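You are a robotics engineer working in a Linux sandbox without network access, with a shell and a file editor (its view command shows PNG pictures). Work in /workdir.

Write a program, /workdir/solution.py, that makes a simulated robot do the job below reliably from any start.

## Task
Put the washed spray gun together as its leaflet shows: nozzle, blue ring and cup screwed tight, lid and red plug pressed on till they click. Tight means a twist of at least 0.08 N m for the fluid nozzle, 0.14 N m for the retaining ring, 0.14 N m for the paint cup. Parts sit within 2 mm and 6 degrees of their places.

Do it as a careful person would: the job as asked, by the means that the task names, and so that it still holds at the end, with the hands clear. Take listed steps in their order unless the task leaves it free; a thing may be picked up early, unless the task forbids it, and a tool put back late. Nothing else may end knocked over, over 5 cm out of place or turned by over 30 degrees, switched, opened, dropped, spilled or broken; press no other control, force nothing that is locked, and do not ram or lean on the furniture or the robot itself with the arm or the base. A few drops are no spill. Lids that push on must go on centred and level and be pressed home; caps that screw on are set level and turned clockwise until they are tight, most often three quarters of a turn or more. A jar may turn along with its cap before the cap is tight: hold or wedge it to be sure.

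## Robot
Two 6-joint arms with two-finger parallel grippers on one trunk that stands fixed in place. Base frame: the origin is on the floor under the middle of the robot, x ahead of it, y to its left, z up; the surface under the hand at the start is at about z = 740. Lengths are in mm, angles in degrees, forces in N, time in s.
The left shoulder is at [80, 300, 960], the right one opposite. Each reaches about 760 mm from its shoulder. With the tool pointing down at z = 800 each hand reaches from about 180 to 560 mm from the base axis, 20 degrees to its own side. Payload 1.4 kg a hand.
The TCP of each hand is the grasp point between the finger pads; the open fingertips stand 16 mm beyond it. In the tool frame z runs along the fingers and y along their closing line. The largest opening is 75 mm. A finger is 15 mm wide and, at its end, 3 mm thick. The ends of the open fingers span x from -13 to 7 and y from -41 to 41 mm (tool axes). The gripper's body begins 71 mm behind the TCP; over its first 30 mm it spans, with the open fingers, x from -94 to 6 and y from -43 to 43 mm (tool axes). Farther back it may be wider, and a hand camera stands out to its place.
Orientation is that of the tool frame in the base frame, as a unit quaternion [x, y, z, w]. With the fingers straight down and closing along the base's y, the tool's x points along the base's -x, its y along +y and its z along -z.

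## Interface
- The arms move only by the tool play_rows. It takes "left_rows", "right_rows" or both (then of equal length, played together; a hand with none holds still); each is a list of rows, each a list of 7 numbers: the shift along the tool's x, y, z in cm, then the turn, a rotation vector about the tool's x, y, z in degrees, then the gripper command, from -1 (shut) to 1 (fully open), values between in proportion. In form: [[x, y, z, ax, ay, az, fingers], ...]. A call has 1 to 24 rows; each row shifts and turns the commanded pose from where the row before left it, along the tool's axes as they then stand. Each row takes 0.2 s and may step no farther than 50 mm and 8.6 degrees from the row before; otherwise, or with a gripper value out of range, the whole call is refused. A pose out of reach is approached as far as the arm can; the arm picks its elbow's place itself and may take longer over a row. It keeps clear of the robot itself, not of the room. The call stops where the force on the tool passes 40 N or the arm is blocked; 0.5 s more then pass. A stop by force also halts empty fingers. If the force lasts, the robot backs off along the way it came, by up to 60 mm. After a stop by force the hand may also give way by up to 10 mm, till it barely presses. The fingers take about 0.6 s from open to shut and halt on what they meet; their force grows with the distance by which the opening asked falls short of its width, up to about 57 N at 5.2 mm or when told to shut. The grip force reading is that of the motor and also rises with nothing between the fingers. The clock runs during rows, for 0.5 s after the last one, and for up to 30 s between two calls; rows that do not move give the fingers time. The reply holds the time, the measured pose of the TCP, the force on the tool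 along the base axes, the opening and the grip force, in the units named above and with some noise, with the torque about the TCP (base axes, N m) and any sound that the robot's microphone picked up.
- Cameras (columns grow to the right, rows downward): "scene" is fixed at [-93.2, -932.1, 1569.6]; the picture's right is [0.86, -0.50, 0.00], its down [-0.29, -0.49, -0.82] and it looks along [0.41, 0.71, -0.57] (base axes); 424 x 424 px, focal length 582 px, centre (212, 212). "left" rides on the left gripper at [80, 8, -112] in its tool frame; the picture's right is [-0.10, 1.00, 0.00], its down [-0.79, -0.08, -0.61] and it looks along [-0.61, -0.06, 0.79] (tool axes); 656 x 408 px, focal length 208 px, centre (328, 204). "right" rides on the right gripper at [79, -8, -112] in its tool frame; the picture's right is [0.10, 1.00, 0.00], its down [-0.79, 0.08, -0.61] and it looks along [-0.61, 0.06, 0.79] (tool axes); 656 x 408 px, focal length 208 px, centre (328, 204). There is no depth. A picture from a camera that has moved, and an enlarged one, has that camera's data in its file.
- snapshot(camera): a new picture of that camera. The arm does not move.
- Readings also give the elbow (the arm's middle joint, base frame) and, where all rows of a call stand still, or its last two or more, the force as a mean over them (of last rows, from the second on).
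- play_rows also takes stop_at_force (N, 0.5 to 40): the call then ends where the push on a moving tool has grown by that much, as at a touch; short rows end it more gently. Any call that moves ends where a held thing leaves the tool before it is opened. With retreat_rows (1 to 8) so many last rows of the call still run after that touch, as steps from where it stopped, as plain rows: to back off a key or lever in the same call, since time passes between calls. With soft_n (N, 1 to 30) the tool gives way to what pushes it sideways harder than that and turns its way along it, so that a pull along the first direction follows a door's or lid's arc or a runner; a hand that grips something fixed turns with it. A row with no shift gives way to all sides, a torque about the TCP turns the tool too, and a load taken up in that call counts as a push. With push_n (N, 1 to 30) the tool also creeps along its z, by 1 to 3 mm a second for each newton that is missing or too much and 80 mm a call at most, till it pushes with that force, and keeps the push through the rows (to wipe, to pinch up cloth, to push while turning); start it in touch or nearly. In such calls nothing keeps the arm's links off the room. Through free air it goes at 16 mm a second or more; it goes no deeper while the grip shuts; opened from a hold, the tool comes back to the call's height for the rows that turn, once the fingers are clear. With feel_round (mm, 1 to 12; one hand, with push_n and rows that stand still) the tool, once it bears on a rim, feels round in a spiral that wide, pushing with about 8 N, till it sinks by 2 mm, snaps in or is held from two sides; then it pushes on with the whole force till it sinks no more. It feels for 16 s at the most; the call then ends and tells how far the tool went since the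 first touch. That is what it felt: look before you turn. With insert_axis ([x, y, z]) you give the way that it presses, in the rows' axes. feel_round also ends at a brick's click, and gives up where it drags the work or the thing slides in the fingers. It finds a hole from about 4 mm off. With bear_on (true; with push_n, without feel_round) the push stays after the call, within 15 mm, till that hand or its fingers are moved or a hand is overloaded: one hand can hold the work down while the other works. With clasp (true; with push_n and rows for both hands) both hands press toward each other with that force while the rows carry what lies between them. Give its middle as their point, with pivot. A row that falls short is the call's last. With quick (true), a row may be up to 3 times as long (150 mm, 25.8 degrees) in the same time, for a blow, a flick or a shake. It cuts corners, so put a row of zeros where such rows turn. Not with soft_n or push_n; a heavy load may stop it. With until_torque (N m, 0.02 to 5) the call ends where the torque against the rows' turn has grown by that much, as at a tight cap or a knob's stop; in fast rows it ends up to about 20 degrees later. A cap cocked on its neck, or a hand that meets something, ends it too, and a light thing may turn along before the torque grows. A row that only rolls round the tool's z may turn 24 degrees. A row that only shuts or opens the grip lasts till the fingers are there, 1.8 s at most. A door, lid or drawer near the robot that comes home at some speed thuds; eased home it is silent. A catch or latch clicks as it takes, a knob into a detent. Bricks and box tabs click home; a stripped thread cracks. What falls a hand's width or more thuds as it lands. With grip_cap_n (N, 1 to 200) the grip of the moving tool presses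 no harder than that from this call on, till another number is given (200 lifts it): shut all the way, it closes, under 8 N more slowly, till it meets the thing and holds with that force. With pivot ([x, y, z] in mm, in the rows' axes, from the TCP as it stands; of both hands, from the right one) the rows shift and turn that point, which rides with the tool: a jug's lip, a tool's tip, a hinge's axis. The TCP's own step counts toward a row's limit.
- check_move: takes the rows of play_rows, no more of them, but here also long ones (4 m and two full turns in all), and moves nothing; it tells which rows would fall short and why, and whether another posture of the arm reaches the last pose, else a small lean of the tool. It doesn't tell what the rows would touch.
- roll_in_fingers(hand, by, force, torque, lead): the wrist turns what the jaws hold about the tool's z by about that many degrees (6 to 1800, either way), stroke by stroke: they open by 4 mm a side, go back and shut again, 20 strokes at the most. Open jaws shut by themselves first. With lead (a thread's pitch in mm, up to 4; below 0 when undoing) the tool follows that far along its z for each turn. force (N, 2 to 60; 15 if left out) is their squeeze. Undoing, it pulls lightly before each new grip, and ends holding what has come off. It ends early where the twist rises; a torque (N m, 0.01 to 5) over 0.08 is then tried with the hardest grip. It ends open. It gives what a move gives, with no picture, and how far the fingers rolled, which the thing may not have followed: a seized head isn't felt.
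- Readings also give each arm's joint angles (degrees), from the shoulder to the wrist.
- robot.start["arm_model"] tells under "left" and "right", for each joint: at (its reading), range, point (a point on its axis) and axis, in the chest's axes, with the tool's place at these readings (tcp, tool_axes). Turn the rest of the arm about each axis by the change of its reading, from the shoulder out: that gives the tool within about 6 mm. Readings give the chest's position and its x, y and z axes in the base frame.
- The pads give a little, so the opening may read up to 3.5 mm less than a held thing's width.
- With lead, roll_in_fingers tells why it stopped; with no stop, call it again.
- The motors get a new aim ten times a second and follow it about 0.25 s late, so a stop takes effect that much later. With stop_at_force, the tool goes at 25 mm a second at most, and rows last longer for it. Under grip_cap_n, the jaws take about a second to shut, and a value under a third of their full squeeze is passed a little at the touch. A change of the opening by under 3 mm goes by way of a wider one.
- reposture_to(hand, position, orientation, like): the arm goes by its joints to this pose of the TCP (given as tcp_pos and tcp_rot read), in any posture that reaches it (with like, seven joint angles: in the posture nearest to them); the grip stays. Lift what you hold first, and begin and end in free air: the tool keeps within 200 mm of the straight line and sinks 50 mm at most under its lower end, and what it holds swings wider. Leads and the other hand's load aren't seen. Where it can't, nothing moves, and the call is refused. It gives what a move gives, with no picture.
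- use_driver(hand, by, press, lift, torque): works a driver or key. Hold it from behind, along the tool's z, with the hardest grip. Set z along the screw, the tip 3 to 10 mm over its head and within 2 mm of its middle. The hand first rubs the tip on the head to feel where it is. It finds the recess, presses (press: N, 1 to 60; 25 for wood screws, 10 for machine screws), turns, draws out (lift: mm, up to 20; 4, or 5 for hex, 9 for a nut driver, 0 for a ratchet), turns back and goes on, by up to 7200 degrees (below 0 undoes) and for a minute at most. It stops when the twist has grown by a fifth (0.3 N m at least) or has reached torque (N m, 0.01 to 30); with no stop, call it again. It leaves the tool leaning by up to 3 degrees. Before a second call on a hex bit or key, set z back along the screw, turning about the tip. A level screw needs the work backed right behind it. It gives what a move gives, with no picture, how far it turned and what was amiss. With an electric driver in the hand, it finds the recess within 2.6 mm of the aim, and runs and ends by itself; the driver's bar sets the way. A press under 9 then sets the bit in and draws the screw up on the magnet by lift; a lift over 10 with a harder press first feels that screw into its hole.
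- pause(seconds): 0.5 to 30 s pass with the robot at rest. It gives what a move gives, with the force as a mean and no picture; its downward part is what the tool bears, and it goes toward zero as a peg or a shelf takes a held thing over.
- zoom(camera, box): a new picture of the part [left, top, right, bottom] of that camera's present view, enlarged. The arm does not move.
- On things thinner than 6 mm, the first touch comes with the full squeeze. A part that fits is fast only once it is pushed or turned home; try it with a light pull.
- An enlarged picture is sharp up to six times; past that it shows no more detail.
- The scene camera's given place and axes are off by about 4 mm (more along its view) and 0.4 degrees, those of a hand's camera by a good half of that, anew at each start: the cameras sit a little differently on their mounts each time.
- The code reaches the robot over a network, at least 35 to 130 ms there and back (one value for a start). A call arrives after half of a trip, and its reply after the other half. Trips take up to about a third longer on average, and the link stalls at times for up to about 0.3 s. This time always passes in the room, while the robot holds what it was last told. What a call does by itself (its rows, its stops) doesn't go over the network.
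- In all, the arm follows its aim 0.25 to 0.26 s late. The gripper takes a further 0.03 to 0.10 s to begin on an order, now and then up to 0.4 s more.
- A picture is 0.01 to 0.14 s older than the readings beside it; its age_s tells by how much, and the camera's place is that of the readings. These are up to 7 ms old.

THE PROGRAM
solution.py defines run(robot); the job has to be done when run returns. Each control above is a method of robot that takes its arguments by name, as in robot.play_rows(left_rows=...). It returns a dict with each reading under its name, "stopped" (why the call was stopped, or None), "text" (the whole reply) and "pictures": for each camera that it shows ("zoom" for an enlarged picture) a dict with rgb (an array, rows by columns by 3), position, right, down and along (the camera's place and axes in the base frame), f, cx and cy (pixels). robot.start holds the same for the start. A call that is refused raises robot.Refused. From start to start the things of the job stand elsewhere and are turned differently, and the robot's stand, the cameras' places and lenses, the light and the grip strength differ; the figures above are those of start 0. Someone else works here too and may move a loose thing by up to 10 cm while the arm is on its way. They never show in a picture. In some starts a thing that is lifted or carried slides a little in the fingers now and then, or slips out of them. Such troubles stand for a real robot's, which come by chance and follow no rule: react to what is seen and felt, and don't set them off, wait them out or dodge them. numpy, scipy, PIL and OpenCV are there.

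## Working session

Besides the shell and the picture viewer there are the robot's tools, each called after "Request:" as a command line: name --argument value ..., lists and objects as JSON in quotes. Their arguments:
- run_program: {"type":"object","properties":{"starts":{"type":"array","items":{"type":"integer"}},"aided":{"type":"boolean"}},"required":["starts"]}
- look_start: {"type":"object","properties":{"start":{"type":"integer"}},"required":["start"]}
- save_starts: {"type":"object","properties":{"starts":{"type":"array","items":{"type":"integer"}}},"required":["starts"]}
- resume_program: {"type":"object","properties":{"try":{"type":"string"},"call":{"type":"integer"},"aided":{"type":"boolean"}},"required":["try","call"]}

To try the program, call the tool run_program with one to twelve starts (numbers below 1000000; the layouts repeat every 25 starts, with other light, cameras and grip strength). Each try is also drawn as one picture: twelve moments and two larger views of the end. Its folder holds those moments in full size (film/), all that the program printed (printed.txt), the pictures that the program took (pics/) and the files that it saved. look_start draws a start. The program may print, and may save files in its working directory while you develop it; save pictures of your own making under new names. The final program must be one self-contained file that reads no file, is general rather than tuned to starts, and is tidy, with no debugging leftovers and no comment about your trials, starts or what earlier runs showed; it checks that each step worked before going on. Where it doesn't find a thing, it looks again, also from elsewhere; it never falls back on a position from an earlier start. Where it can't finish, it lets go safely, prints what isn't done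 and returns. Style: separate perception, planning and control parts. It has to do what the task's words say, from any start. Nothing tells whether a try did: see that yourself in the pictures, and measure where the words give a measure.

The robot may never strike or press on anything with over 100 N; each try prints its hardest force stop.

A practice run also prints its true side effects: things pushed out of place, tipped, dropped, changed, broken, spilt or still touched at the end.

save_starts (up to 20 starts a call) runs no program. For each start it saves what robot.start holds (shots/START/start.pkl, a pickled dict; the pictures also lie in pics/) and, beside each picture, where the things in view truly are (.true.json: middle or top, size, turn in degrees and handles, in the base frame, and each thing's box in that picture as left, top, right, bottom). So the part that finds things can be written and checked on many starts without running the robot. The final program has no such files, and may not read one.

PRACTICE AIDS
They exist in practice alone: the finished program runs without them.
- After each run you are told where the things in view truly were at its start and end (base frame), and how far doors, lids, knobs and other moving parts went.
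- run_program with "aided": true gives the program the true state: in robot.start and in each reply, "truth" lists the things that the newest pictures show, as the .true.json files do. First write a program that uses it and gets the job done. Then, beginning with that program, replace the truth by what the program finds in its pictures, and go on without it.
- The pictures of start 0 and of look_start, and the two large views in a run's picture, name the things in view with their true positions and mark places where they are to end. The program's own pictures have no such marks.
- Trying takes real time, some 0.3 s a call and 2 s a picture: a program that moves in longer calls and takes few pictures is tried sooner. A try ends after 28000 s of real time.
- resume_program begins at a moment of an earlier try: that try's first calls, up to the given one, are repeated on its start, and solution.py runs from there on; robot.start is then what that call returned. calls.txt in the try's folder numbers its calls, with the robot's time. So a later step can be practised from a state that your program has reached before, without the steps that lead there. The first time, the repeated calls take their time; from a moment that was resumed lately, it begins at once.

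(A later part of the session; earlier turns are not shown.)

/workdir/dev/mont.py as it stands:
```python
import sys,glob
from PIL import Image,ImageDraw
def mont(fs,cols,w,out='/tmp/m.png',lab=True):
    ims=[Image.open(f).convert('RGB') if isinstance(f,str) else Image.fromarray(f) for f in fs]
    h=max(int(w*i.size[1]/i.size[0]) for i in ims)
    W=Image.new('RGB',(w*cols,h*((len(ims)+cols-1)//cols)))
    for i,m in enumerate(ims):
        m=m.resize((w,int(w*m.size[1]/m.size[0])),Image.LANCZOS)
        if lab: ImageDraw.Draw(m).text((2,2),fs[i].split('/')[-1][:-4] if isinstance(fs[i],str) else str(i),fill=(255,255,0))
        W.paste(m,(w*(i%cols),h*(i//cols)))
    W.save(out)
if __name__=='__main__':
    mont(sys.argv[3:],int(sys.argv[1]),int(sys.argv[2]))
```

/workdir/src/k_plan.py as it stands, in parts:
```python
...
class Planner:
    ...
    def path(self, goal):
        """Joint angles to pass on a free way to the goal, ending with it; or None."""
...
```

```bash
                    views.append(arm.picture())
            self.mover.rest(arm)
        return views

    def calibrate(self, views):
        """Learns from the views where the hands truly are, how the table lies and what stands tall on it."""
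        bench, models = self.bench, {arm.hand: arm.model for arm in self.mover.arms}
        sightings = match_tracks(views)
        if len(sightings) < 500:
            raise Trouble("the pictures show too little to go by")
        points = firm_points(views, sightings, *calibrate(models, views, sightings))
        bench.palettes = {hand: Palette([view for view in views if view.hand == hand], bench.table) for hand in HANDS}
        stand, bench.table = levelling(fit_table(views, bench.palettes, bench.table), np.array([450.0, 0.0]))
        for model in models.values():
            model.stand = stand
        for view in views:
            view.tool, view.camera = stand @ view.tool, stand @ view.camera
        bench.boards = find_boards(stand.out(points), bench.table)

    def survey(self, shift=np.zeros(3)):
        """Finds the gun, if it is not yet known, and all that stands on the table."""
        bench, views = self.bench, self.sweep(shift)
        if not bench.palettes:
            self.calibrate(views)
        volume = Volume(views, bench.palettes, bench.table, [*COLOURS, "table"], Grid(3), 190)
        if not bench.places:
            self.find_gun(volume)
        self.find_parts(volume)

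    def find_gun(self, volume):
        shapes, (aside, higher) = {"head": HEAD, "inlet": INLET}, INLET_FROM_HEAD
        for _, *guesses in volume.gun_candidates():
            self.bench.places = {name: Body(shape, upright(guess)) for (name, shape), guess in zip(shapes.items(), guesses)}
            middle = np.mean(guesses, 0) - 15 * UP
            if all(self.aim_camera(arm, middle, (-10, 0, 10), (25, 35)) for arm in self.mover.arms):
                fits = {name: spot_place([arm.picture_of(body.middle, 42) for arm in self.mover.arms], body.shape, body.pose.p)
                        for name, body in self.bench.places.items()}
                apart = fits["inlet"].body.pose.p - fits["head"].body.pose.p
                if min(fit.support for fit in fits.values()) > FAIR_SUPPORT and np.hypot(np.hypot(*apart[:2]) - aside, apart[2] - higher) < 4:
                    self.bench.places = {name: fit.body for name, fit in fits.items()}
                    return
        self.bench.places = {}
        raise Trouble("the gun is not to be seen")

    def find_parts(self, volume):
        bench = self.bench
        fixed = volume.covered(gun_obstacles(bench.gun), 8) | volume.covered(bench.boards, 12, range(10, 300, 20)) | (volume.seen[1] < 0.5)
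        guesses = volume.guesses([part for name, part in PARTS.items() if name not in bench.fitted], fixed)
        bench.loose = {name: Body(PARTS[name].shape, upright(places[0])) for name, places in guesses.items()}
        for name in sorted(guesses, key=lambda name: -guesses[name][0][1]):
            self.find_part(PARTS[name], guesses[name], 10 + PARTS[name].shape.radius / 2)
        standing = [body_obstacle(body) for name, body in bench.loose.items() if name not in bench.holders]
        bench.clutter = volume.clutter(fixed | volume.covered(standing, 8, (4,)), bench.holders.values())

    def find_part(self, part, guesses, span):
        """Looks closely at each guess in turn, from two sides if need be. Returns whether the part is at one."""
        bench = self.bench
        bench.loose.pop(part.name, None)
        for guess, elsewhere in itertools.product(guesses, (False, True)):
            trials = [Body(part.shape, upright([*guess[:2], bench.table + foot])) for foot in part.feet]
            view = self.view_of(trials[0], span, elsewhere)
            fits = [view and self.spot(view, part, trial, span) for trial in trials]
            if any(fits):
                fit = max(filter(None, fits), key=lambda fit: fit.support + 0.05 * (fit is fits[0]))
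                bench.loose[part.name] = fit.body
                if part.holder and fit is fits[0]:
                    bench.holders[part.name] = disc([*fit.body.pose.p[:2], bench.table], 15, part.holder[1])
                return True
        return False

    def spot(self, view, part, guess, span):
        return spot_part(view, self.bench.palettes[view.hand], part, guess, span, self.bench.table, self.bench.bodies(part.name))

    def all_in_place(self, point):
        """Whether the loose parts near a point still stand where they stood."""
        near = [(name, body) for name, body in self.bench.loose.items() if np.linalg.norm(body.pose.p - point) < 200]
        return all(self.find_part(PARTS[name], [body.pose.p], 6) for name, body in near)

    def aim_camera(self, arm, point, asides, elevations, dislike=lambda eye: 0.0):
        """Sets a camera on a point, from about the side of its shoulder. Returns whether that could be done."""
        planner = self.mover.planner(arm)
        q = planner.viewpoint(point, planner.facing(point) + np.array(asides), elevations, (240, 280, 330), dislike)
        path = None if q is None else planner.path(q)
        return path is not None and (np.abs(q - arm.q).max() < 3 or not arm.go_joints(path))

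    def view_of(self, body, span, elsewhere):
        """An enlarged view of a body on the table, or None. elsewhere: not from where the camera stands."""
        arm = self.mover.nearest_first(body.middle)[0]
        sight, wide, radius = Planner(arm, self.bench.obstacles()), arm.wide_view(), body.shape.reach + span
        line = body.middle - wide.camera.p
        ball = body.middle + radius * np.vstack([np.eye(3), -np.eye(3)])
        fine = np.linalg.norm(line) < 360 and 25 < angle_between(line, -UP) < 62 and in_sight(wide, ball).all()
        if elsewhere or not fine or sight.blockage(wide.camera.p, body) > 0:
            def dislike(eye):
                return 2 * sight.blockage(eye, body) + elsewhere * (angle_between(body.middle - eye, line) < 25)
            self.mover.rest(self.mover.other(arm))
            if not self.aim_camera(arm, body.middle, (0, -20, 20, -40, 40), (45, 58), dislike):
                return None
        return arm.picture_of(body.middle, radius)

    def post_watcher(self, arm, point, apart=60):
        """Sets the other hand's camera where it sees the point from the side of this one's."""
        watcher, facing = self.mover.other(arm), bearing(point - arm.wide_view().camera.p)

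        def dislike(eye):
            return ((abs(wrap(bearing(point - eye) - facing)) - apart) / 30) ** 2
        if watcher.opening > 10:
            watcher.set_opening(4)
        if not self.aim_camera(watcher, point, range(-50, 51, 10), (20, 30), dislike):
            raise Trouble("the other hand finds no place to look from")

    def views_at_gun(self, arm, part, body):
        """Views from both hands of a body at the part's place, set right by that place; and what may hide the body."""
        place = self.bench.stack(part.place, part.name)
        beside = [self.bench.stack(name) for name in self.bench.places if name != part.place]
        heights = [b.pose.p[2] + z for b in (place, body) for z in (b.shape.bottom, b.shape.top)]
        middle = np.array([*place.pose.p[:2], (min(heights) + max(heights)) / 2])
        views = []
        for looker in (arm, self.mover.other(arm)):
            view, other = looker.picture_of(middle, np.ptp(heights) / 2 + 14), self.mover.other(looker)
            view.foreign = (other.tool, other.opening)
            looker.model.trim = looker.model.trim + anchor(view, place, beside + [body])
            views.append(view)
        return views, beside + [place]

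    def find_held(self, arm, part):
        """Finds how the held part stands at the gun, and so how it lies in the fingers."""
        for apart in (None, 40, 80):
            if apart:
                self.post_watcher(arm, arm.held.pose.p, apart)
            views, others = self.views_at_gun(arm, part, arm.held)
            fit = relate(views, variants(arm.held, (-6, 6), (-24, -16, -8, 8, 16, 24), arm.tool.R[:, 1]), (10, 10, 12), others)
            if fit.support > FAIR_SUPPORT:
                arm.held = fit.body
                return
        raise Trouble(f"the {part.name} is not to be seen in the fingers")

    def find_fitted(self, arm, part, apart=60):
        """The part as it stands free on the gun, or None."""
        body = self.bench.fitted[part.name]
        self.post_watcher(arm, body.middle, apart)
        views, others = self.views_at_gun(arm, part, body)
        fit = relate(views, variants(body, np.arange(0, part.shape.period, 7.5)), (3, 3, part.entry - part.seat + 2), others)
        return fit.body if fit.support > FAIR_SUPPORT else None
E
cat > src/o_fitter.py <<'E'


# =====================================================================================
# Control: fitting a part
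# =====================================================================================

class Fitter:
    """One hand's work on one part, from the table to its seat on the gun."""
    GIVE = 0.17             # mm by which the hand is higher than it reads, for each newton that it bears down with
    HARD_GRIP = 45.0
    THREAD_TURNS = 3.0

    def __init__(self, mover, scout, bench, part):
        self.mover, self.scout, self.bench, self.part = mover, scout, bench, part
        self.arm, self.grasp = None, None

    # ---- taking

    def choose_grasp(self, body):
        """Chooses the hand, and its way of taking the part to the gun. Returns whether there is one."""
        bench, part = self.bench, PARTS[self.part.name]
        self.part = part = replace(part, pinch=max(part.pinch, bench.table + 1 - body.pose.p[2]))
        yaw = bearing(bench.gun.R[:, 0]) if part.lined_up else None
        for arm, gap in itertools.product(self.mover.nearest_first(body.pose.p), (FINGER_GAP, 3.5)):
            self.arm, self.grasp = arm, Planner(arm, bench.obstacles(part.name)).grasp(part, body, bench.over_place(part, part.seat), yaw, gap)
            if self.grasp:
                self.mover.rest(self.mover.other(arm))
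                return True
        return False

    def taking(self, body):
        """The tool's pose that takes the part where it is this body."""
        heading = self.grasp.take + self.part.by_flats * wrap(body.yaw - self.grasp.take, 60)
        return grasp_pose(self.part, body.pose.p, heading, self.grasp.lean)

    def reach_down(self, goal, lift):
        """Brings the open fingers from free air round the part."""
        self.arm.go_line(goal.shifted(lift))
        self.arm.feel_way(goal.shifted(unit(lift) * 3))
        if np.linalg.norm(self.arm.settle(goal, across=0.8)) > 3:
            raise Trouble(f"the fingers do not get round the {self.part.name}")

    def spot(self, span):
        body = self.bench.loose[self.part.name]
        fit = self.scout.spot(self.arm.picture_of(body.middle, body.shape.reach + span + 4), self.part, body, span)
        if fit is None:
            raise Trouble(f"the {self.part.name} is not where it was")
        self.bench.loose[self.part.name] = fit.body
        return fit.body

    def pick(self):
        arm, part, grasp = self.arm, self.part, self.grasp
        arm.set_opening(grasp.opening)
        self.mover.travel(arm, self.taking(self.bench.loose[part.name]).shifted(grasp.lift))
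        self.reach_down(self.taking(self.spot(8)), grasp.lift)
        body = self.spot(2)
        arm.settle(self.taking(body), across=0.8)
        arm.take(part, body)
        del self.bench.loose[part.name]
        low = arm.tool
        arm.feel_way(low.shifted(UP * 16))
        arm.go_line(low.shifted(grasp.lift + UP * 16), 60)

    # ---- setting on

    def holding(self, height):
        """The tool's pose in which the held part stands upright at this height over its place."""
        tool, held = self.arm.tool, self.arm.held
        level = rotvec(Rotation.align_vectors([UP], [held.axis])[0].as_matrix())
        tool = tool.turned(level, held.pose.p)
        heading = self.grasp.put
        if self.part.lined_up:
            wanted = tool_heading(tool) + self.bench.out_of_line(held.turned(level))
            heading = np.clip(heading + wrap(wanted - heading, 180), *self.grasp.span)
        tool = tool.turned(UP * wrap(heading - tool_heading(tool)), held.pose.p)
        return tool.shifted(self.bench.over_place(self.part, height) - held.pose.p)

    @property
    def height(self):
        return self.bench.bearings(self.part, self.arm.held)[1] + self.GIVE * max(self.arm.force[2], 0)

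    def bring(self):
        top = self.bench.stack(self.part.place).shape.top
        self.mover.travel(self.arm, self.holding(top + 24))
        self.scout.post_watcher(self.arm, self.bench.over_place(self.part, top))
        self.scout.find_held(self.arm, self.part)
        self.arm.settle(self.holding(top + 6), self.arm.load.pose.p, across=1.0, height=2.0)

    def line_up(self, height):
        """Holds the part over its place till the cameras agree that it is."""
        for _ in range(3):
            self.arm.settle(self.holding(height), self.arm.load.pose.p)
            self.scout.find_held(self.arm, self.part)
            aside, _, tilt = self.bench.bearings(self.part, self.arm.held)
            if aside < 1.3 and tilt < 2:
                return

    def lower(self):
        """Lowers the part step by step till it rests or jams. Returns the height that it gets to."""
        arm, part, aim = self.arm, self.part, self.height
        force = 13 if part.fit == "press" else 8
        lowest = part.rest - 2.5 * (part.pinch > 0)
        while aim > lowest and (arm.force[2] < force or self.height < aim + 2):
            start, aim = self.holding(aim), max(aim - 2.5, lowest)
            if arm.go_line(self.holding(aim), 10, start=start, free=False, stop_at_force=force + 7) and self.height > aim + 2:
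                break
        return self.height

    def set_on(self):
        """Gets the held part down to where it rests on the gun."""
        height = self.part.entry + 3
        for _ in range(6):
            self.line_up(height)
            reached = self.lower()
            if reached < self.part.rest + 2:
                self.ease_off()
                self.scout.find_held(self.arm, self.part)
                _, reached, tilt = self.bench.bearings(self.part, self.arm.held)
                if reached < self.part.rest + 2.2 and tilt < 5:
                    return
            height = min(reached + 4, self.part.entry + 4)
            self.arm.go_line(self.holding(height), 20)
        raise Trouble(f"the {self.part.name} does not go on")

    def ease_off(self):
        """Stops bearing down."""
        for _ in range(3):
            if self.arm.force[2] > 4:
                self.arm.follow([self.arm.tool.shifted(UP * self.GIVE * self.arm.force[2])], free=False)

    def press_home(self):
        arm, aim = self.arm, self.height
        arm.squeeze(self.HARD_GRIP)
        while not arm.heard and arm.force[2] < 28 and aim > self.part.seat - 25:
            aim -= 2
            arm.follow([self.holding(aim)], free=False, rest=2)
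        self.ease_off()

    def withdraw(self):
        """Opens the fingers and lifts them off the gun."""
        arm = self.arm
        arm.set_opening(self.part.width + 2 * FINGER_GAP)
        stack = self.bench.stack(self.part.place)
        arm.go_line(arm.tool.shifted(UP * (stack.pose.p[2] + stack.shape.top + 20 - arm.tool.out(FINGER_CORNER)[2])), 40)

    def let_go(self, height):
        """Leaves the held part on the gun, where it should now stand at this height."""
        self.bench.fitted[self.part.name] = Body(self.part.shape, upright(self.bench.over_place(self.part, height), self.arm.held.yaw))
        self.withdraw()

    # ---- turning

    def start_thread(self):
        """The first stroke, in the grip that brought the part."""
        self.mover.rest(self.mover.other(self.arm))
        start = self.holding(self.part.rest - 1.5)
        self.arm.go_round(start, self.arm.held.pose.p, self.grasp.span[0] - tool_heading(start), free=False, until_torque=self.part.torque)
        self.ease_off()

    def strokes(self, angle):
        """Turns the part where it stands on the gun by this angle (clockwise if negative), stroke by stroke.

        Ends early where a screwed part resists in two strokes running, and returns whether it did.
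        """
        arm, part, fitted = self.arm, self.part, self.bench.fitted
        self.mover.rest(self.mover.other(arm))
        turning = Planner(arm, self.bench.obstacles(part.name)).best_turning(part, self.bench.over_place(part, part.seat))
        if turning is None:
            raise Trouble(f"there is no room to turn the {part.name}")
        lean, low, high = turning
        way, end, resisted = np.sign(angle), None, 0
        arm.set_opening(part.width + 2 * FINGER_GAP)
        while angle * way > 0.5 and resisted < 2:
            body, last_end = fitted[part.name], end
            stroke = min(angle * way, high - low)
            start = (low + high) / 2 - way * stroke / 2
            start += part.by_flats * way * ((way * (body.yaw - start) + 5) % 60 - 5)
            pose = grasp_pose(part, body.pose.p, start, lean)
            if last_end is None:
                lift = UP * (self.bench.stack(part.place).shape.top + 20 - self.bench.bearings(part, body)[1] - part.pinch)
                self.mover.travel(arm, pose.shifted(lift))
                self.reach_down(pose, lift)
            else:
                arm.go_round(grasp_pose(part, body.pose.p, last_end, lean), body.pose.p, start - last_end, step=8)
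                arm.settle(pose, across=1.0, height=1.2)
            turned, stopped = self.stroke(pose, body, np.clip(start + way * stroke, low, high) - start, gently=resisted > 0)
            resisted = (resisted + 1 if abs(turned) < 30 else 1) if stopped else 0
            angle, end = angle - (turned if part.fit == "screw" else angle), start + turned
        self.withdraw()
        return resisted == 2

    def stroke(self, pose, body, angle, gently):
        """Grips the part in this pose, turns it and lets go. Returns how far the hand turned, and whether the part resisted."""
        arm, part = self.arm, self.part
        screwed, height = part.fit == "screw", self.bench.bearings(part, body)[1]
        lead = screwed * (part.rest - part.seat) / self.THREAD_TURNS / 360
        arm.grip_part(part, self.HARD_GRIP if screwed else part.squeeze)
        before = tool_heading(arm.tool)
        stopped = arm.go_round(pose, body.pose.p, angle, -lead * angle, step=3 if gently else 6, free=False,
                               until_torque=(part.torque or 0.3) * (2 if angle > 0 else 1))
        turned = wrap(tool_heading(arm.tool) - before)
        arm.set_opening(part.width + 2 * FINGER_GAP)
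        place = self.bench.over_place(part, np.clip(height + lead * turned, part.seat, part.rest))
        self.bench.fitted[part.name] = Body(part.shape, upright(place, tool_heading(arm.tool) if part.by_flats else body.yaw + turned))
        return turned, bool(stopped)

    # ---- checking

    def is_seated(self):
        """Looks at the part on the gun, from another side too if it seems amiss."""
        bench, part, seen = self.bench, self.part, None
        for apart in (60, 40):
            body = self.scout.find_fitted(self.arm, part, apart)
            if body:
                seen, (aside, height, tilt) = body, bench.bearings(part, body)
                if aside < 2.6 and abs(height - part.seat) < 1.7 and tilt < 4.5:
                    place = np.array([*(body.pose.p if aside > 0.8 and part.fit == "set" else bench.over_place(part, 0))[:2],
                                      bench.over_place(part, part.seat)[2]])
                    bench.fitted[part.name] = Body(part.shape, upright(place, body.yaw))
                    return True
        if seen is None:
            del bench.fitted[part.name]
            raise Trouble(f"the {part.name} is not on the gun")
        bench.fitted[part.name] = seen
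        return False
E
cat > src/p_job.py <<'E'


# =====================================================================================
# The job
# =====================================================================================

class Job:
    ATTEMPTS = 6

    def __init__(self, robot):
        self.bench = Bench(table=740.0)
        self.mover = Mover(robot, self.bench)
        self.scout = Scout(self.mover, self.bench)
        self.done = []

    def fitter(self, name):
        return Fitter(self.mover, self.scout, self.bench, PARTS[name])

    def carry_out(self):
        for name in PARTS:
            if name not in self.done:
                self.keep_trying(name)
                self.done.append(name)
        for arm in self.mover.arms:
            self.mover.rest(arm)

    def keep_trying(self, name):
        for attempt in range(self.ATTEMPTS):
            try:
                return self.mount(name, attempt)
            except Trouble as trouble:
                print(f"{name}: {trouble}")
                self.recover(name)
        raise Trouble(f"the {name} could not be fitted")

    def mount(self, name, attempt):
        bench, fitter = self.bench, self.fitter(name)
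        if name not in bench.loose or not self.scout.all_in_place(bench.loose[name].pose.p):
            self.scout.survey()
        if name not in bench.loose:
            raise Trouble("it is not to be seen")
        if not fitter.choose_grasp(bench.loose[name]):
            raise Trouble("no hand can take it")
        fitter.pick()
        fitter.bring()
        fitter.arm.heard.clear()
        fitter.set_on()
        part = fitter.part
        if part.fit == "press":
            fitter.press_home()
        if part.fit == "screw":
            fitter.start_thread()
        fitter.let_go(part.rest if part.fit == "screw" else part.seat)
        if name == "ring":
            self.line_up_cap(fitter.arm)
        if part.fit == "screw" and not fitter.strokes(-5 * 360):
            raise Trouble("it does not get tight")
        if not fitter.is_seated():
            raise Trouble("it is not seated")
        if name in ("air cap", "ring"):
            self.line_up_cap(fitter.arm)

    def line_up_cap(self, arm):
        fitter = self.fitter("air cap")
        fitter.arm, fitter.part = arm, replace(fitter.part, pinch=14)
        for _ in range(4):
            if not fitter.is_seated():
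                raise Trouble("the air cap is not seated")
            angle = self.bench.out_of_line(self.bench.fitted["air cap"])
            if abs(angle) < 2.5:
                return
            fitter.strokes(angle)
        raise Trouble("the air cap does not stay in line")

    def recover(self, name):
        if any(arm.load for arm in self.mover.arms) or name in self.bench.fitted:
            raise RuntimeError("no recovery yet")
        for arm in self.mover.arms:
            arm.set_opening(arm.opening + 15)
            arm.go_line(arm.tool.shifted(UP * 30), 40)
            self.mover.rest(arm)
        self.bench.loose.pop(name, None)


def run(robot):
    Job(robot).carry_out()
E
cat > dev/rec.py <<'E'

import pickle,glob,traceback,time,functools
from PIL import Image
np.set_printoptions(precision=2,suppress=True,linewidth=250)
LOG=[];VIEWS=[];BASE=[0];SHOTS=[];DEPTH=[0];CUR={};LF=[None]
def log(*a):
    if LF[0] is None: LF[0]=open('log.txt','w')
    print('%4d'%(BASE[0]+len(LOG))+' '*DEPTH[0],*a,file=LF[0],flush=True)
class Rec:
    def __init__(s,robot,start=None): s.r=robot; s.start=start or robot.start; s.Refused=robot.Refused; s.truth=robot.start.get('truth')
    def __getattr__(s,n):
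        f=getattr(s.r,n)
        def g(**k):
            o=f(**k)
            LOG.append((n,k,{a:b for a,b in o.items() if a!='pictures'}))
            if 'truth' in o: s.truth=o['truth']
            for l in o.get('text','').split('\n'):
                if l and not l.startswith(('t:','left_','right_','chest','picture','zoom','taken')) and 'allow a turn' not in l and 'cx and cy' not in l and 'taken' not in l: log('   >>',l[:160].replace('; the commanded pose is now the measured one',''))
            return o
        return g
_pic=Arm.picture
def _picture(s,box=None):
    v=_pic(s,box); v.call=BASE[0]+len(LOG); VIEWS.append(v); return v
Arm.picture=_picture
def SHAPES(): return {**{n:p.shape for n,p in PARTS.items()},'head':HEAD,'inlet':INLET}
def sname(sh): return next((n for n,s in SHAPES().items() if s is sh),None)
def plain(o):
    if isinstance(o,Shape): return ('S',sname(o),o.profile)
    if type(o).__name__ in ('Pose','Body','Obstacle','Grasp','Palette','Bench','Stack'): return ('O',type(o).__name__,{k:plain(v) for k,v in vars(o).items()})
    if isinstance(o,dict): return {k:plain(v) for k,v in o.items()}
    if isinstance(o,list): return [plain(v) for v in o]
    return o
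def unplain(o):
    if isinstance(o,tuple) and o and isinstance(o[0],str):
        if o[0]=='S': return SHAPES()[o[1]] if o[1] else Shape(o[2],rims=())
        if o[0]=='O': c=globals()[o[1]];x=c.__new__(c);vars(x).update(unplain(o[2]));return x
    if isinstance(o,dict): return {k:unplain(v) for k,v in o.items()}
    if isinstance(o,list): return [unplain(v) for v in o]
    return o
def mark(J,tag):
    n=BASE[0]+len(LOG);log('== mark',tag,'call',n,'t',LOG and LOG[-1][2].get('t'),'cpu',round(time.process_time()))
    st={k:v for k,v in J.mover.arms[0].robot.start.items()}
    st['pictures']={k:{**v,'rgb':np.zeros_like(v['rgb'])} for k,v in st['pictures'].items()}
    import gzip
    pickle.dump(dict(n=n,start=st,bench=plain(vars(J.bench)),job={k:plain(v) for k,v in vars(J).items() if k not in('bench','mover','scout')},arms=[plain({**{k:v for k,v in vars(a).items() if k not in('robot','model','chain')},'params':a.model.params,'stand':a.model.stand,'trim':a.model.trim}) for a in J.mover.arms]),gzip.open(f'mark_{n}.pkl','wb'))
def restore(robot,run,n):
    import gzip
    d=pickle.load(gzip.open(f'/workdir/runs/{run}/mark_{n}.pkl','rb'));BASE[0]=d['n']
    J=Job(Rec(robot,d['start']));vars(J.bench).update(unplain(d['bench']));vars(J).update(unplain(d['job']))
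    for a,v in zip(J.mover.arms,d['arms']):
        v=unplain(v);a.model.params=v.pop('params');a.model.stand=v.pop('stand');a.model.trim=v.pop('trim');vars(a).update(v)
    return J
def show(views,bodies,text=''):
    for v in views:
        im=v.rgb.copy()
        for b,col in zip(bodies,[(255,0,255),(0,255,255)]+[(255,255,0)]*9):
            _,px,_=seen_outline(v,b,1.2,[o for o in bodies if o is not b])
            for p in px: cv2.circle(im,tuple(np.round(p*16).astype(int).tolist()),12,col,-1,cv2.LINE_AA,4)
        im=np.ascontiguousarray(im[::-1,::-1]);cv2.putText(im,f'{v.call} {text}',(4,22),0,.7,(255,255,0),2)
        Image.fromarray(im).save(f'shot{v.call:04d}.jpg',quality=88)
def dump():
    vs=[dict(f=v.f,centre=v.centre,hand=v.hand,q=v.q,slack=v.slack,opening=v.opening,tool=(v.tool.p,v.tool.R),camera=(v.camera.p,v.camera.R),call=v.call,foreign=v.foreign and (v.foreign[0].p,v.foreign[0].R,v.foreign[1])) for v in VIEWS]
    pickle.dump(dict(log=LOG,views=vs,cases=CASES),open('log.pkl','wb'))
CASES=[]
TN={'gasket':'head gasket','baffle':'air baffle','nozzle':'fluid nozzle','air cap':'air cap','ring':'retaining ring','filter':'stick filter','cup':'paint cup','strainer':'paint strainer','lid':'cup lid','plug':'vent plug'}
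def tr(name):
    t=[t for t in CUR['J'].mover.arms[0].robot.truth or [] if TN.get(name)==t['name']]
    return 'TRUE %d %d %d y%d t%d'%(*t[0]['centre'][:2],t[0]['foot_top_z'][0],t[0]['yaw'],t[0]['tilt']) if t else ''
def short(o):
    if isinstance(o,Fit): return f'Fit({short(o.body)} s{o.support:.2f} n{o.count})'
    if isinstance(o,Body): return f'{sname(o.shape)}{o.pose.p} y{o.yaw:.1f} t{angle_between(o.axis,UP):.1f}'
    if isinstance(o,Part): return o.name
    if isinstance(o,Arm): return o.hand
    if isinstance(o,Grasp): return f'Grasp(take {o.take:.0f} lean {o.lean} open {o.opening} lift {o.lift} put {o.put:.0f} span {np.array(o.span)})'
    if isinstance(o,Pose): return f'P{o.p}'
    if isinstance(o,(float,np.floating)): return f'{o:.2f}'
    if isinstance(o,(list,tuple)): return '['+' '.join(short(x) for x in o[:4])+']'
    if isinstance(o,(int,str,bool,np.bool_,np.ndarray,np.integer)) or o is None: return str(o)
    return '_'
def trace(owner,name,after=None,enter=False):
    g=globals();f=g[name] if owner is None else getattr(owner,name,None)
    if f is None: return
    @functools.wraps(f)
    def w(*a,**k):
        if enter: log(name,*[short(x) for x in a[owner is not None:]]);DEPTH[0]+=1
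        try: r=f(*a,**k)
        except Trouble as e: log('!!',name,e);raise
        finally: DEPTH[0]-=enter
        if after:
            t=after(r,*a,**k)
            if t is not None: log(name+':',t)
        return r
    if owner is None: g[name]=w
    else: setattr(owner,name,w)
def rel(part,body):
    b=CUR['J'].bench;return f'{body.pose.p-b.over_place(part,0)} tilt {body.axis[:2]/RAD}'+(f' line {b.out_of_line(body):.1f}' if part.lined_up else '')
def st(F):
    a=F.arm;return (rel(F.part,a.held) if a.load else '')+f' F{a.force} T{a.torque[2]} op{a.opening} '+tr(F.part.name)
def _spot(r,view,palette,part,guess,span,*a):
    show([view],[r.body if r else guess],part.name+(' %.2f'%r.support if r else ' NONE'))
    return f'{part.name} {view.hand} guess {guess.pose.p} -> '+(f'{r.body.pose.p-guess.pose.p} y{r.body.yaw:.0f} s{r.support:.2f} n{r.count} c{CUR.get("c",0):.2f} ' if r else f'NONE ({short(CUR.get("fit"))} c{CUR.get("c",0):.2f}) ')+tr(part.name)
trace(None,'spot_part',_spot)
trace(None,'colour_match',lambda r,*a:CUR.update(c=r))
trace(None,'refine',lambda r,*a,**k:CUR.update(fit=r))
trace(None,'spot_place',lambda r,views,*a:(show(views,[r.body]),short(r))[1])
trace(None,'anchor',lambda r,view,*a:f'{view.hand} {r} s{CUR["fit"].support:.2f} n{CUR["fit"].count}')
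def _relate(r,views,trials,spans,others):
    n=sname(r.body.shape);show(views,[r.body,others[-1]],n+' %.2f'%r.support)
    CASES.append(dict(calls=[v.call for v in views],trials=plain(trials),spans=spans,others=plain(others),out=plain(r.body),truth=tr(n)))
    return f'{n} {rel(PARTS[n],r.body)} moved {r.body.pose.p-trials[0].pose.p} s{r.support:.2f} n{r.count} {tr(n)}'
trace(None,'relate',_relate)
for n in ('survey','find_gun','find_parts','all_in_place'): trace(Scout,n,enter=True)
trace(Scout,'calibrate',lambda r,s,v:f'{len(v)} views table {s.bench.table:.1f} boards {len(s.bench.boards)}')
trace(Scout,'find_parts',lambda r,s,v:'clutter '+' '.join(str(np.r_[o.pose.p[:2],2*np.array(o.half)].astype(int)) for o in s.bench.clutter))
trace(Scout,'aim_camera',lambda r,s,arm,point,*a:f'{arm.hand} {r} heading {bearing(point-arm.wide_view().camera.p):.0f} dist {np.linalg.norm(point-arm.wide_view().camera.p):.0f}')
trace(Fitter,'choose_grasp',lambda r,F,*a:f'{r} {short(F.arm)} {short(F.grasp)}')
for n in ('pick','bring','set_on','line_up','lower','press_home','start_thread','let_go','strokes','is_seated'): trace(Fitter,n,lambda r,F,*a,**k:short(r)+' '+st(F),enter=n not in('lower','let_go'))
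trace(Fitter,'stroke',lambda r,F,pose,body,angle,gently:f'asked {angle:.0f} turned {r[0]:.0f} {r[1]} end F{LOG[-2][2][F.arm.hand+"_force"]} T{LOG[-2][2][F.arm.hand+"_wrist_torque"][2]} op{LOG[-2][2][F.arm.hand+"_opening"]} '+tr(F.part.name)+(' cap '+tr('air cap') if F.part.name=='ring' else ''))
trace(Arm,'take',lambda r,a,part,body:f'op{a.opening} F{a.force}')
trace(Arm,'settle',lambda r,a,*x,**k:None if np.linalg.norm(r)<1.7 else f'miss {r} F{a.force}')
trace(Planner,'best_turning',lambda r,*a:short(r))
_mount=Job.mount
def mount(J,name,*a):
    mark(J,name);log('MOUNT',name,*a);DEPTH[0]=1
    try: return _mount(J,name,*a)
    except Trouble as e: log('!! TROUBLE',name,e);raise
    finally: DEPTH[0]=0
Job.mount=mount
_init=Job.__init__
def _jinit(J,robot): _init(J,robot);CUR['J']=J
Job.__init__=_jinit
_run=run
def run(robot):
    try:
        if RESUME: restore(robot,*RESUME).carry_out()
        else: _run(Rec(robot))
    except Exception: t=traceback.format_exc();log(t);print(t[-400:])
    log('END cpu',round(time.process_time()),CUR['J'].done);print('done',len(CUR['J'].done));dump()
E
echo "RESUME=None" > dev/x.py
cat > build.sh <<'E'
cd /workdir
if [ "$1" = final ]; then cat src/*.py > solution.py; else cat src/*.py dev/rec.py ${1:-dev/x.py} > solution.py; fi
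python3 -c "import ast;ast.parse(open('/workdir/solution.py').read())"
E
sh build.sh; python3 -m pyflakes solution.py 2>/dev/null | head; python3 -c "
import sys;sys.path.insert(0,'dev')
from lib import *
"
```

```text
(no output)
```

Request:
run_program --starts '[1,2]' --aided true

```text
start 1: the program ran to its end; ended at 262 s after 181 calls; force stops 0; side effects: none; picture: runs/025_start1/film.png
truly, at the start (base frame, mm): head gasket middle [455.0, 142.0, 758.0], turned -90.0 degrees; air baffle middle [381.0, 163.0, 744.0], turned -104.0 degrees; air cap middle [569.0, 129.0, 757.0], turned -80.0 degrees; stick filter middle [535.0, -235.0, 765.0], turned -90.0 degrees; paint strainer middle [331.0, -219.0, 750.0], turned -86.0 degrees; fluid nozzle middle [511.0, 225.0, 751.0], turned -83.0 degrees; retaining ring middle [605.0, 232.0, 752.0], turned -81.0 degrees; paint cup middle [535.0, -290.0, 790.0], turned -90.0 degrees; cup lid middle [360.0, -335.0, 751.0], turned -95.0 degrees; vent plug middle [620.0, -225.0, 755.0], turned -90.0 degrees; holly diamond middle [500.0, 300.0, 746.0], turned -7.0 degrees; walnut diamond middle [495.0, 370.0, 746.0], turned 5.0 degrees; walnut diamond middle [610.0, 300.0, 746.0], turned 3.0 degrees; holly diamond middle [605.0, 370.0, 746.0], turned -4.0 degrees; padauk square middle [705.0, 295.0, 746.0], turned -95.0 degrees; candle stand top middle [590.0, 545.0, 753.0], turned -90.0 degrees
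truly, at the end (base frame, mm): head gasket middle [475.0, -60.0, 902.0], turned -110.0 degrees; air baffle middle [475.0, -60.0, 908.0], turned -122.0 degrees; air cap middle [569.0, 129.0, 757.0], turned -80.0 degrees; stick filter middle [535.0, -235.0, 765.0], turned -90.0 degrees; paint strainer middle [331.0, -219.0, 750.0], turned -86.0 degrees; fluid nozzle middle [511.0, 225.0, 751.0], turned -83.0 degrees; retaining ring middle [605.0, 232.0, 752.0], turned -81.0 degrees; paint cup middle [535.0, -290.0, 790.0], turned -90.0 degrees; cup lid middle [360.0, -335.0, 751.0], turned -95.0 degrees; vent plug middle [620.0, -225.0, 755.0], turned -90.0 degrees; spray gun leaflet middle [785.0, -71.0, 873.0], turned -96.0 degrees; holly diamond middle [500.0, 300.0, 746.0], turned -7.0 degrees; walnut diamond middle [610.0, 300.0, 746.0], turned 3.0 degrees
baffle: it is not seated
le "solution.py", line 2165, in run
    Job(robot).carry_out()
    ~~~~~~~~~~~~~~~~~~~~^^
  File "solution.py", line 2101, in carry_out
    self.keep_trying(name)
    ~~~~~~~~~~~~~~~~^^^^^^
  File "solution.py", line 2112, in keep_trying
    self.recover(name)
    ~~~~~~~~~~~~^^^^^^
  File "solution.py", line 2156, in recover
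    raise RuntimeError("no recovery yet")
RuntimeError: no recovery yet

done 1

start 2: the program ran to its end; ended at 235 s after 167 calls; force stops 0; side effects: none; picture: runs/025_start2/film.png
truly, at the start (base frame, mm): head gasket middle [455.0, 142.0, 758.0], turned -90.0 degrees; air baffle middle [342.0, 75.0, 744.0], turned -121.0 degrees; air cap middle [520.0, 122.0, 757.0], turned -121.0 degrees; stick filter middle [535.0, -235.0, 765.0], turned -90.0 degrees; paint strainer middle [411.0, -245.0, 750.0], turned -89.0 degrees; fluid nozzle middle [523.0, 252.0, 751.0], turned -90.0 degrees; retaining ring middle [608.0, 123.0, 752.0], turned -123.0 degrees; paint cup middle [535.0, -290.0, 790.0], turned -90.0 degrees; cup lid middle [331.0, -303.0, 751.0], turned -83.0 degrees; vent plug middle [620.0, -225.0, 755.0], turned -90.0 degrees; holly diamond middle [500.0, 300.0, 746.0], turned -7.0 degrees; walnut diamond middle [495.0, 370.0, 746.0], turned 5.0 degrees; walnut diamond middle [610.0, 300.0, 746.0], turned 3.0 degrees; holly diamond middle [605.0, 370.0, 746.0], turned -4.0 degrees; padauk square middle [705.0, 295.0, 746.0], turned -95.0 degrees; candle stand top middle [590.0, 545.0, 753.0], turned -90.0 degrees
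truly, at the end (base frame, mm): head gasket middle [475.0, -60.0, 902.0], turned -109.0 degrees; air baffle middle [475.0, -60.0, 908.0], turned -123.0 degrees; air cap middle [520.0, 122.0, 757.0], turned -121.0 degrees; stick filter middle [535.0, -235.0, 765.0], turned -90.0 degrees; paint strainer middle [411.0, -245.0, 750.0], turned -89.0 degrees; fluid nozzle middle [523.0, 252.0, 751.0], turned -90.0 degrees; retaining ring middle [608.0, 123.0, 752.0], turned -123.0 degrees; paint cup middle [535.0, -290.0, 790.0], turned -90.0 degrees; cup lid middle [331.0, -303.0, 751.0], turned -83.0 degrees; vent plug middle [620.0, -225.0, 755.0], turned -90.0 degrees; spray gun leaflet middle [785.0, -44.0, 873.0], turned -80.0 degrees; holly diamond middle [500.0, 300.0, 746.0], turned -7.0 degrees; walnut diamond middle [610.0, 300.0, 746.0], turned 3.0 degrees
baffle: it is not seated
le "solution.py", line 2165, in run
    Job(robot).carry_out()
    ~~~~~~~~~~~~~~~~~~~~^^
  File "solution.py", line 2101, in carry_out
    self.keep_trying(name)
    ~~~~~~~~~~~~~~~~^^^^^^
  File "solution.py", line 2112, in keep_trying
    self.recover(name)
    ~~~~~~~~~~~~^^^^^^
  File "solution.py", line 2156, in recover
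    raise RuntimeError("no recovery yet")
RuntimeError: no recovery yet

done 1
```

```bash
cd /workdir && cut -c1-200 runs/025_start1/log.txt | head -120
```

```text
   0 == mark gasket call 0 t [] cpu 0
   0 MOUNT gasket 0
   0  survey
  52   calibrate: 24 views table 734.2 boards 2
  52   find_gun _
  53    aim_camera: left True heading -55 dist 242
  54    aim_camera: right True heading 36 dist 331
  56    spot_place: Fit(head[462.78 -62.25 915.7 ] y0.0 t0.0 s0.84 n230)
  58    spot_place: Fit(inlet[ 463.03 -147.46  862.9 ] y0.0 t0.0 s0.74 n314)
  58   find_parts _
  60    aim_camera: left True heading -7 dist 239
  61    spot_part: ring left guess [594.49 229.64 734.16] -> [-2.44 -0.53  0.63] y-0 s0.68 n415 c0.85 TRUE 605 232 740 y-81 t0
  62    aim_camera: left True heading -10 dist 241
  63    spot_part: nozzle left guess [500.62 222.86 734.16] -> [-2.34 -0.93  1.67] y7 s0.79 n372 c0.70 TRUE 511 225 740 y-83 t0
  64    aim_camera: left True heading -24 dist 240
  65    spot_part: baffle left guess [372.15 160.92 734.16] -> [-2.68 -0.61  1.97] y0 s0.91 n387 c0.78 TRUE 381 163 740 y-104 t0
  66    spot_part: gasket left guess [444.91 139.37 750.16] -> [-0.56 -0.7   0.95] y-0 s0.70 n382 c0.80 TRUE 455 142 756 y-90 t0
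  66    spot_part: gasket left guess [444.91 139.37 734.16] -> NONE (Fit(gasket[454.91 134.34 734.39] y0.0 t0.0 s0.37 n382) c0.80) TRUE 455 142 756 y-90 t0
  67    aim_camera: left True heading -19 dist 237
  68    spot_part: air cap left guess [555.59 126.44 734.16] -> [ 0.92  0.23 -0.45] y100 s0.57 n402 c0.81 TRUE 569 129 740 y-80 t0
  70    aim_camera: right True heading 16 dist 239
  71    spot_part: strainer right guess [ 320.8  -223.29  734.16] -> [-0.77  0.24  0.53] y-0 s0.74 n471 c0.87 TRUE 331 -219 740 y-86 t0
  72    aim_camera: right True heading 8 dist 241
  73    spot_part: plug right guess [ 609.47 -229.29  740.16] -> [ 0.21  0.08 -0.7 ] y0 s0.78 n150 c0.92 TRUE 620 -225 746 y-90 t0
  73    spot_part: plug right guess [ 609.47 -229.29  734.16] -> [2.5  0.39 2.98] y0 s0.77 n233 c0.92 TRUE 620 -225 746 y-90 t0
  74    aim_camera: right True heading 8 dist 239
  75    spot_part: filter right guess [ 523.54 -239.03  745.16] -> [1.58 0.6  0.12] y-0 s0.79 n123 c0.90 TRUE 535 -235 751 y-90 t0
  75    spot_part: filter right guess [ 523.54 -239.03  734.16] -> NONE (Fit(filter[ 537.59 -236.29  734.14] y-0.0 t0.0 s0.42 n212) c0.90) TRUE 535 -235 751 y-90 t0
  76    aim_camera: right True heading -4 dist 239
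  77    spot_part: cup right guess [ 330.54 -317.73  742.16] -> NONE (Fit(cup[ 315.62 -333.79  742.09] y0.0 t0.0 s0.24 n482) c0.90) TRUE 535 -290 748 y-90 t0
  77    spot_part: cup right guess [ 330.54 -317.73  734.16] -> NONE (Fit(cup[ 330.69 -331.33  733.98] y-0.0 t0.0 s0.25 n517) c0.90) TRUE 535 -290 748 y-90 t0
  78    aim_camera: right True heading -44 dist 241
  79    spot_part: cup right guess [ 330.54 -317.73  742.16] -> NONE (Fit(cup[ 319.93 -309.74  741.79] y0.0 t0.0 s0.25 n482) c0.90) TRUE 535 -290 748 y-90 t0
  79    spot_part: cup right guess [ 330.54 -317.73  734.16] -> NONE (Fit(cup[ 323.47 -315.23  733.77] y-0.0 t0.0 s0.28 n522) c0.90) TRUE 535 -290 748 y-90 t0
  80    aim_camera: right True heading -0 dist 241
  81    spot_part: cup right guess [ 536.94 -296.53  742.16] -> [-11.05   2.13  -1.33] y0 s0.64 n482 c0.73 TRUE 535 -290 748 y-90 t0
  81    spot_part: cup right guess [ 536.94 -296.53  734.16] -> NONE (Fit(cup[ 531.3  -295.06  736.71] y-0.0 t0.0 s0.42 n524) c0.73) TRUE 535 -290 748 y-90 t0
  82    aim_camera: right True heading -8 dist 239
  83    spot_part: lid right guess [ 352.47 -344.46  734.16] -> [-2.52  3.9   0.4 ] y-0 s0.79 n537 c0.91 TRUE 360 -335 740 y-95 t0
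  83   find_parts: clutter [ 513 -447  570   69   30] [243 420  16  19   6] [444 139  49  49   8] [486 369  65  33  18] [581 448 249  60  30] [489 300  28  55  18] [ 528 -277  139   79   22] [597 369 
  84  choose_grasp: True left Grasp(take -23 lean 30 open 45.0 lift [ 0.   0.  31.5] put -42 span [-91.97   8.03])
  84  pick
  87   spot_part: gasket left guess [444.35 138.67 751.11] -> [-0.68  0.56 -0.92] y-0 s0.88 n379 c0.77 TRUE 455 142 756 y-90 t0
  94   spot_part: gasket left guess [443.67 139.23 750.19] -> [ 0.14 -0.88  0.63] y-0 s0.87 n379 c0.48 TRUE 455 142 756 y-90 t0
  98   take: op32.3 F[-0.1 -0.5 -0.2]
 100  pick: None [ -18.58  200.91 -117.2 ] tilt [ 0.03 -0.02] F[-1.1  0.4 -2.8] T0.03 op32.3 TRUE 455 142 803 y-90 t1
 100  bring
 103   aim_camera: right True heading 10 dist 330
 104   anchor: left [ 0.11 -0.35  0.39] s0.88 n228
 105   anchor: right [-0.79  2.69 -0.68] s0.87 n231
 105   relate: gasket [-1.05  0.87 23.83] tilt [0.53 0.7 ] moved [-0.24  0.62  0.11] s0.88 n521 TRUE 474 -59 944 y-110 t1
 106   settle: miss [-0.39 -0.53 -1.65] F[ 0.8 -1.   1.2]
 106  bring: None [0.39 0.53 7.65] tilt [0.44 0.07] F[ 0.8 -1.   1.2] T-0.02 op32.3 TRUE 476 -58 928 y-110 t0
 106  set_on
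 106   line_up -5
 112    anchor: left [ 0.46  1.07 -0.7 ] s0.93 n169
 113    anchor: right [ 0.   -0.01  0.  ] s0.89 n175
 113    relate: gasket [ 0.81  1.09 -5.22] tilt [-0.15  0.16] moved [ 0.21 -0.2  -0.18] s0.88 n508 TRUE 476 -59 915 y-110 t0
 115    anchor: left [ 0.51 -0.16  0.76] s0.93 n178
 116    anchor: right [-0.   -0.02 -0.01] s0.88 n182
 116    relate: gasket [-0.01  0.07 -3.94] tilt [0.05 0.1 ] moved [-0.05  0.08  0.05] s0.89 n511 TRUE 475 -60 917 y-110 t0
 116   line_up: None [-0.01  0.07 -3.94] tilt [0.05 0.1 ] F[-4.6  3.4 -1.6] T-0.05 op32.3 TRUE 475 -60 917 y-110 t0
 122   lower: -15.92 [  0.71   0.14 -16.8 ] tilt [-0.25 -0.06] F[ 4.  -3.5  5.2] T0.02 op32.3 TRUE 475 -60 904 y-110 t0
 124   anchor: left [-0.91 -0.78 -0.13] s0.93 n135
 125   anchor: right [-0.02 -0.07 -0.07] s0.73 n85
 125   relate: gasket [ -0.26   0.2  -16.63] tilt [-0.46  0.26] moved [ 0.1  -0.13 -0.09] s0.94 n439 TRUE 475 -60 904 y-110 t0
 125  set_on: None [ -0.26   0.2  -16.63] tilt [-0.46  0.26] F[-0.6  0.6  0.5] T0.02 op32.3 TRUE 475 -60 904 y-110 t0
 127  let_go: None  F[-5.1  4.7 -2.4] T0.0 op45.1 TRUE 475 -60 900 y-110 t0
 127  is_seated
 128   aim_camera: right True heading 11 dist 330
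 129   anchor: left [0.94 0.69 0.21] s0.85 n131
 130   anchor: right [-0.14  1.17  0.23] s0.74 n137
 130   relate: gasket [ -0.15   0.27 -20.56] tilt [0.   0.07] moved [-0.15  0.27  0.14] s0.81 n651 TRUE 475 -60 900 y-110 t0
 130  is_seated: True  F[-5.1  4.7 -2.4] T0.0 op45.1 TRUE 475 -60 900 y-110 t0
 130 == mark baffle call 130 t None cpu 36
 130 MOUNT baffle 0
 130  all_in_place [369.47 160.31 736.13]
 132   aim_camera: left True heading -10 dist 243
 133   spot_part: nozzle left guess [498.28 221.93 734.16] -> [1.85 0.76 1.9 ] y7 s0.77 n372 c0.69 TRUE 511 225 740 y-83 t0
 134   aim_camera: left True heading -25 dist 240
 135   spot_part: baffle left guess [369.47 160.31 734.16] -> [1.04 0.04 2.42] y0 s0.91 n387 c0.81 TRUE 381 163 740 y-104 t0
 136   aim_camera: left True heading -19 dist 238
 137   spot_part: air cap left guess [556.51 126.67 734.16] -> [ 0.69 -0.25 -0.4 ] y100 s0.59 n401 c0.80 TRUE 569 129 740 y-80 t0
 137  choose_grasp: True left Grasp(take -24 lean 30 open 45.0 lift [ 0.   0.  31.8] put -42 span [-91.97   8.03])
 137  pick
 140   spot_part: baffle left guess [370.51 160.35 736.58] -> [-0.2  -0.04 -0.37] y0 s0.90 n384 c0.81 TRUE 381 163 740 y-104 t0
 145   spot_part: baffle left guess [370.31 160.31 736.21] -> [0.38 0.8  0.1 ] y0 s0.90 n384 c0.76 TRUE 381 163 740 y-104 t0
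 146   take: op31.7 F[ 0.3  0.5 -0.7]
 148  pick: None [ -93.02  223.28 -131.94] tilt [ 0.02 -0.09] F[-0.5 -0.4 -2.5] T-0.03 op31.7 TRUE 381 164 787 y-104 t0
 148  bring
 150   aim_camera: right True heading 11 dist 330
 151   anchor: left [-0.12 -0.07 -0.03] s0.75 n377
 152   anchor: right [-0.63  2.61 -0.31] s0.63 n376
 152   relate: baffle [ 2.17  0.98 22.71] tilt [-0.4   0.38] moved [ 0.96 -0.43 -0.31] s0.90 n559 TRUE 477 -59 943 y-122 t0
 153   settle: miss [ 0.89  0.4  -1.89] F[-4.1  4.  -1.8]
 153  bring: None [-0.89 -0.4   7.89] tilt [-0.09 -0.01] F[-4.1  4.  -1.8] T-0.05 op31.7 TRUE 474 -59 928 y-122 t0
 153  set_on
 153   line_up -5
 164    anchor: left [-0.15  0.03 -0.18] s0.84 n283
 165    anchor: right [-0.02 -0.03 -0.07] s0.67 n317
 165    relate: baffle [ 0.11 -0.19 -3.51] tilt [-0.22  0.16] moved [-0.28  0.33  0.23] s0.73 n554 TRUE 475 -60 916 y-122 t0
 165   line_up: None [ 0.11 -0.19 -3.51] tilt [-0.22  0.16] F[-7.8  6.5 -3. ] T0.01 op31.7 TRUE 475 -60 916 y-122 t0
 172   lower: -16.16 [  0.71  -0.37 -16.6 ] tilt [-0.26  0.1 ] F[0.7 0.2 2.6] T0.0 op32.0 TRUE 475 -60 904 y-122 t0
 173   anchor: left [-0.05 -0.35  0.37] s0.89 n248
 174   anchor: right [-1.63  0.28 -3.68] s0.67 n98
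 174   relate: baffle [  1.09  -1.28 -16.79] tilt [-0.47  0.09] moved [ 0.7  -0.74 -0.47] s0.64 n393 TRUE 475 -60 904 y-122 t0
 174  set_on: None [  1.09  -1.28 -16.79] tilt [-0.47  0.09] F[0.7 0.2 2.6] T0.0 op32.0 TRUE 475 -60 904 y-122 t0
 176  let_go: None  F[-5.   4.6 -1.6] T-0.01 op44.8 TRUE 475 -60 904 y-122 t0
 176  is_seated
 176   aim_camera: right True heading 10 dist 335
 177   anchor: left [-1.5   1.78 -2.68] s0.53 n80
 178   anchor: right [ 0.01 -0.15 -0.03] s0.69 n209
 178   relate: baffle [  0.62  -0.07 -20.76] tilt [-0.65 -0.24] moved [ 0.62 -0.07 -4.06] s0.68 n512 TRUE 475 -60 904 y-122 t0
 179   aim_camera: right True heading 1 dist 328
 180   anchor: left [-0.05 -0.28  0.19] s0.62 n238
 181   anchor: right [ 0. -0.  0.] s0.37 n243
 181   relate: baffle [  0.06   0.55 -19.93] tilt [-3.43  0.88] moved [ 0.06  0.55 -3.23] s0.52 n578 TRUE 475 -60 904 y-122 t0
 181  is_seated: False  F[-5.   4.6 -1.6] T-0.01 op44.8 TRUE 475 -60 904 y-122 t0
 181  !! TROUBLE baffle it is not seated
 181 Traceback (most recent call last):
```

```bash
cd /workdir && cat > dev/shots.py <<'E'
import sys,glob;sys.path.insert(0,'/workdir/dev')
from mont import mont
n=sys.argv[1].split('_');run=glob.glob(f'/workdir/runs/{int(n[0]):03d}_'+(f'start{n[1]}' if len(n)>1 else '*'))[0]
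want=[]
for x in sys.argv[2].split(','):
    a=x.split('-');want+=range(int(a[0]),int(a[-1])+1)
fs=[f for c in want for f in glob.glob(run+f'/shot{c:04d}.jpg')];a=[int(x) for x in sys.argv[3:]]+[None]*2
mont(fs,a[0] or 4,a[1] or 400,lab=False);print(len(fs))
E
python3 dev/shots.py 25_1 129,130,164,165,173-181 3 520
```

```text
10
```

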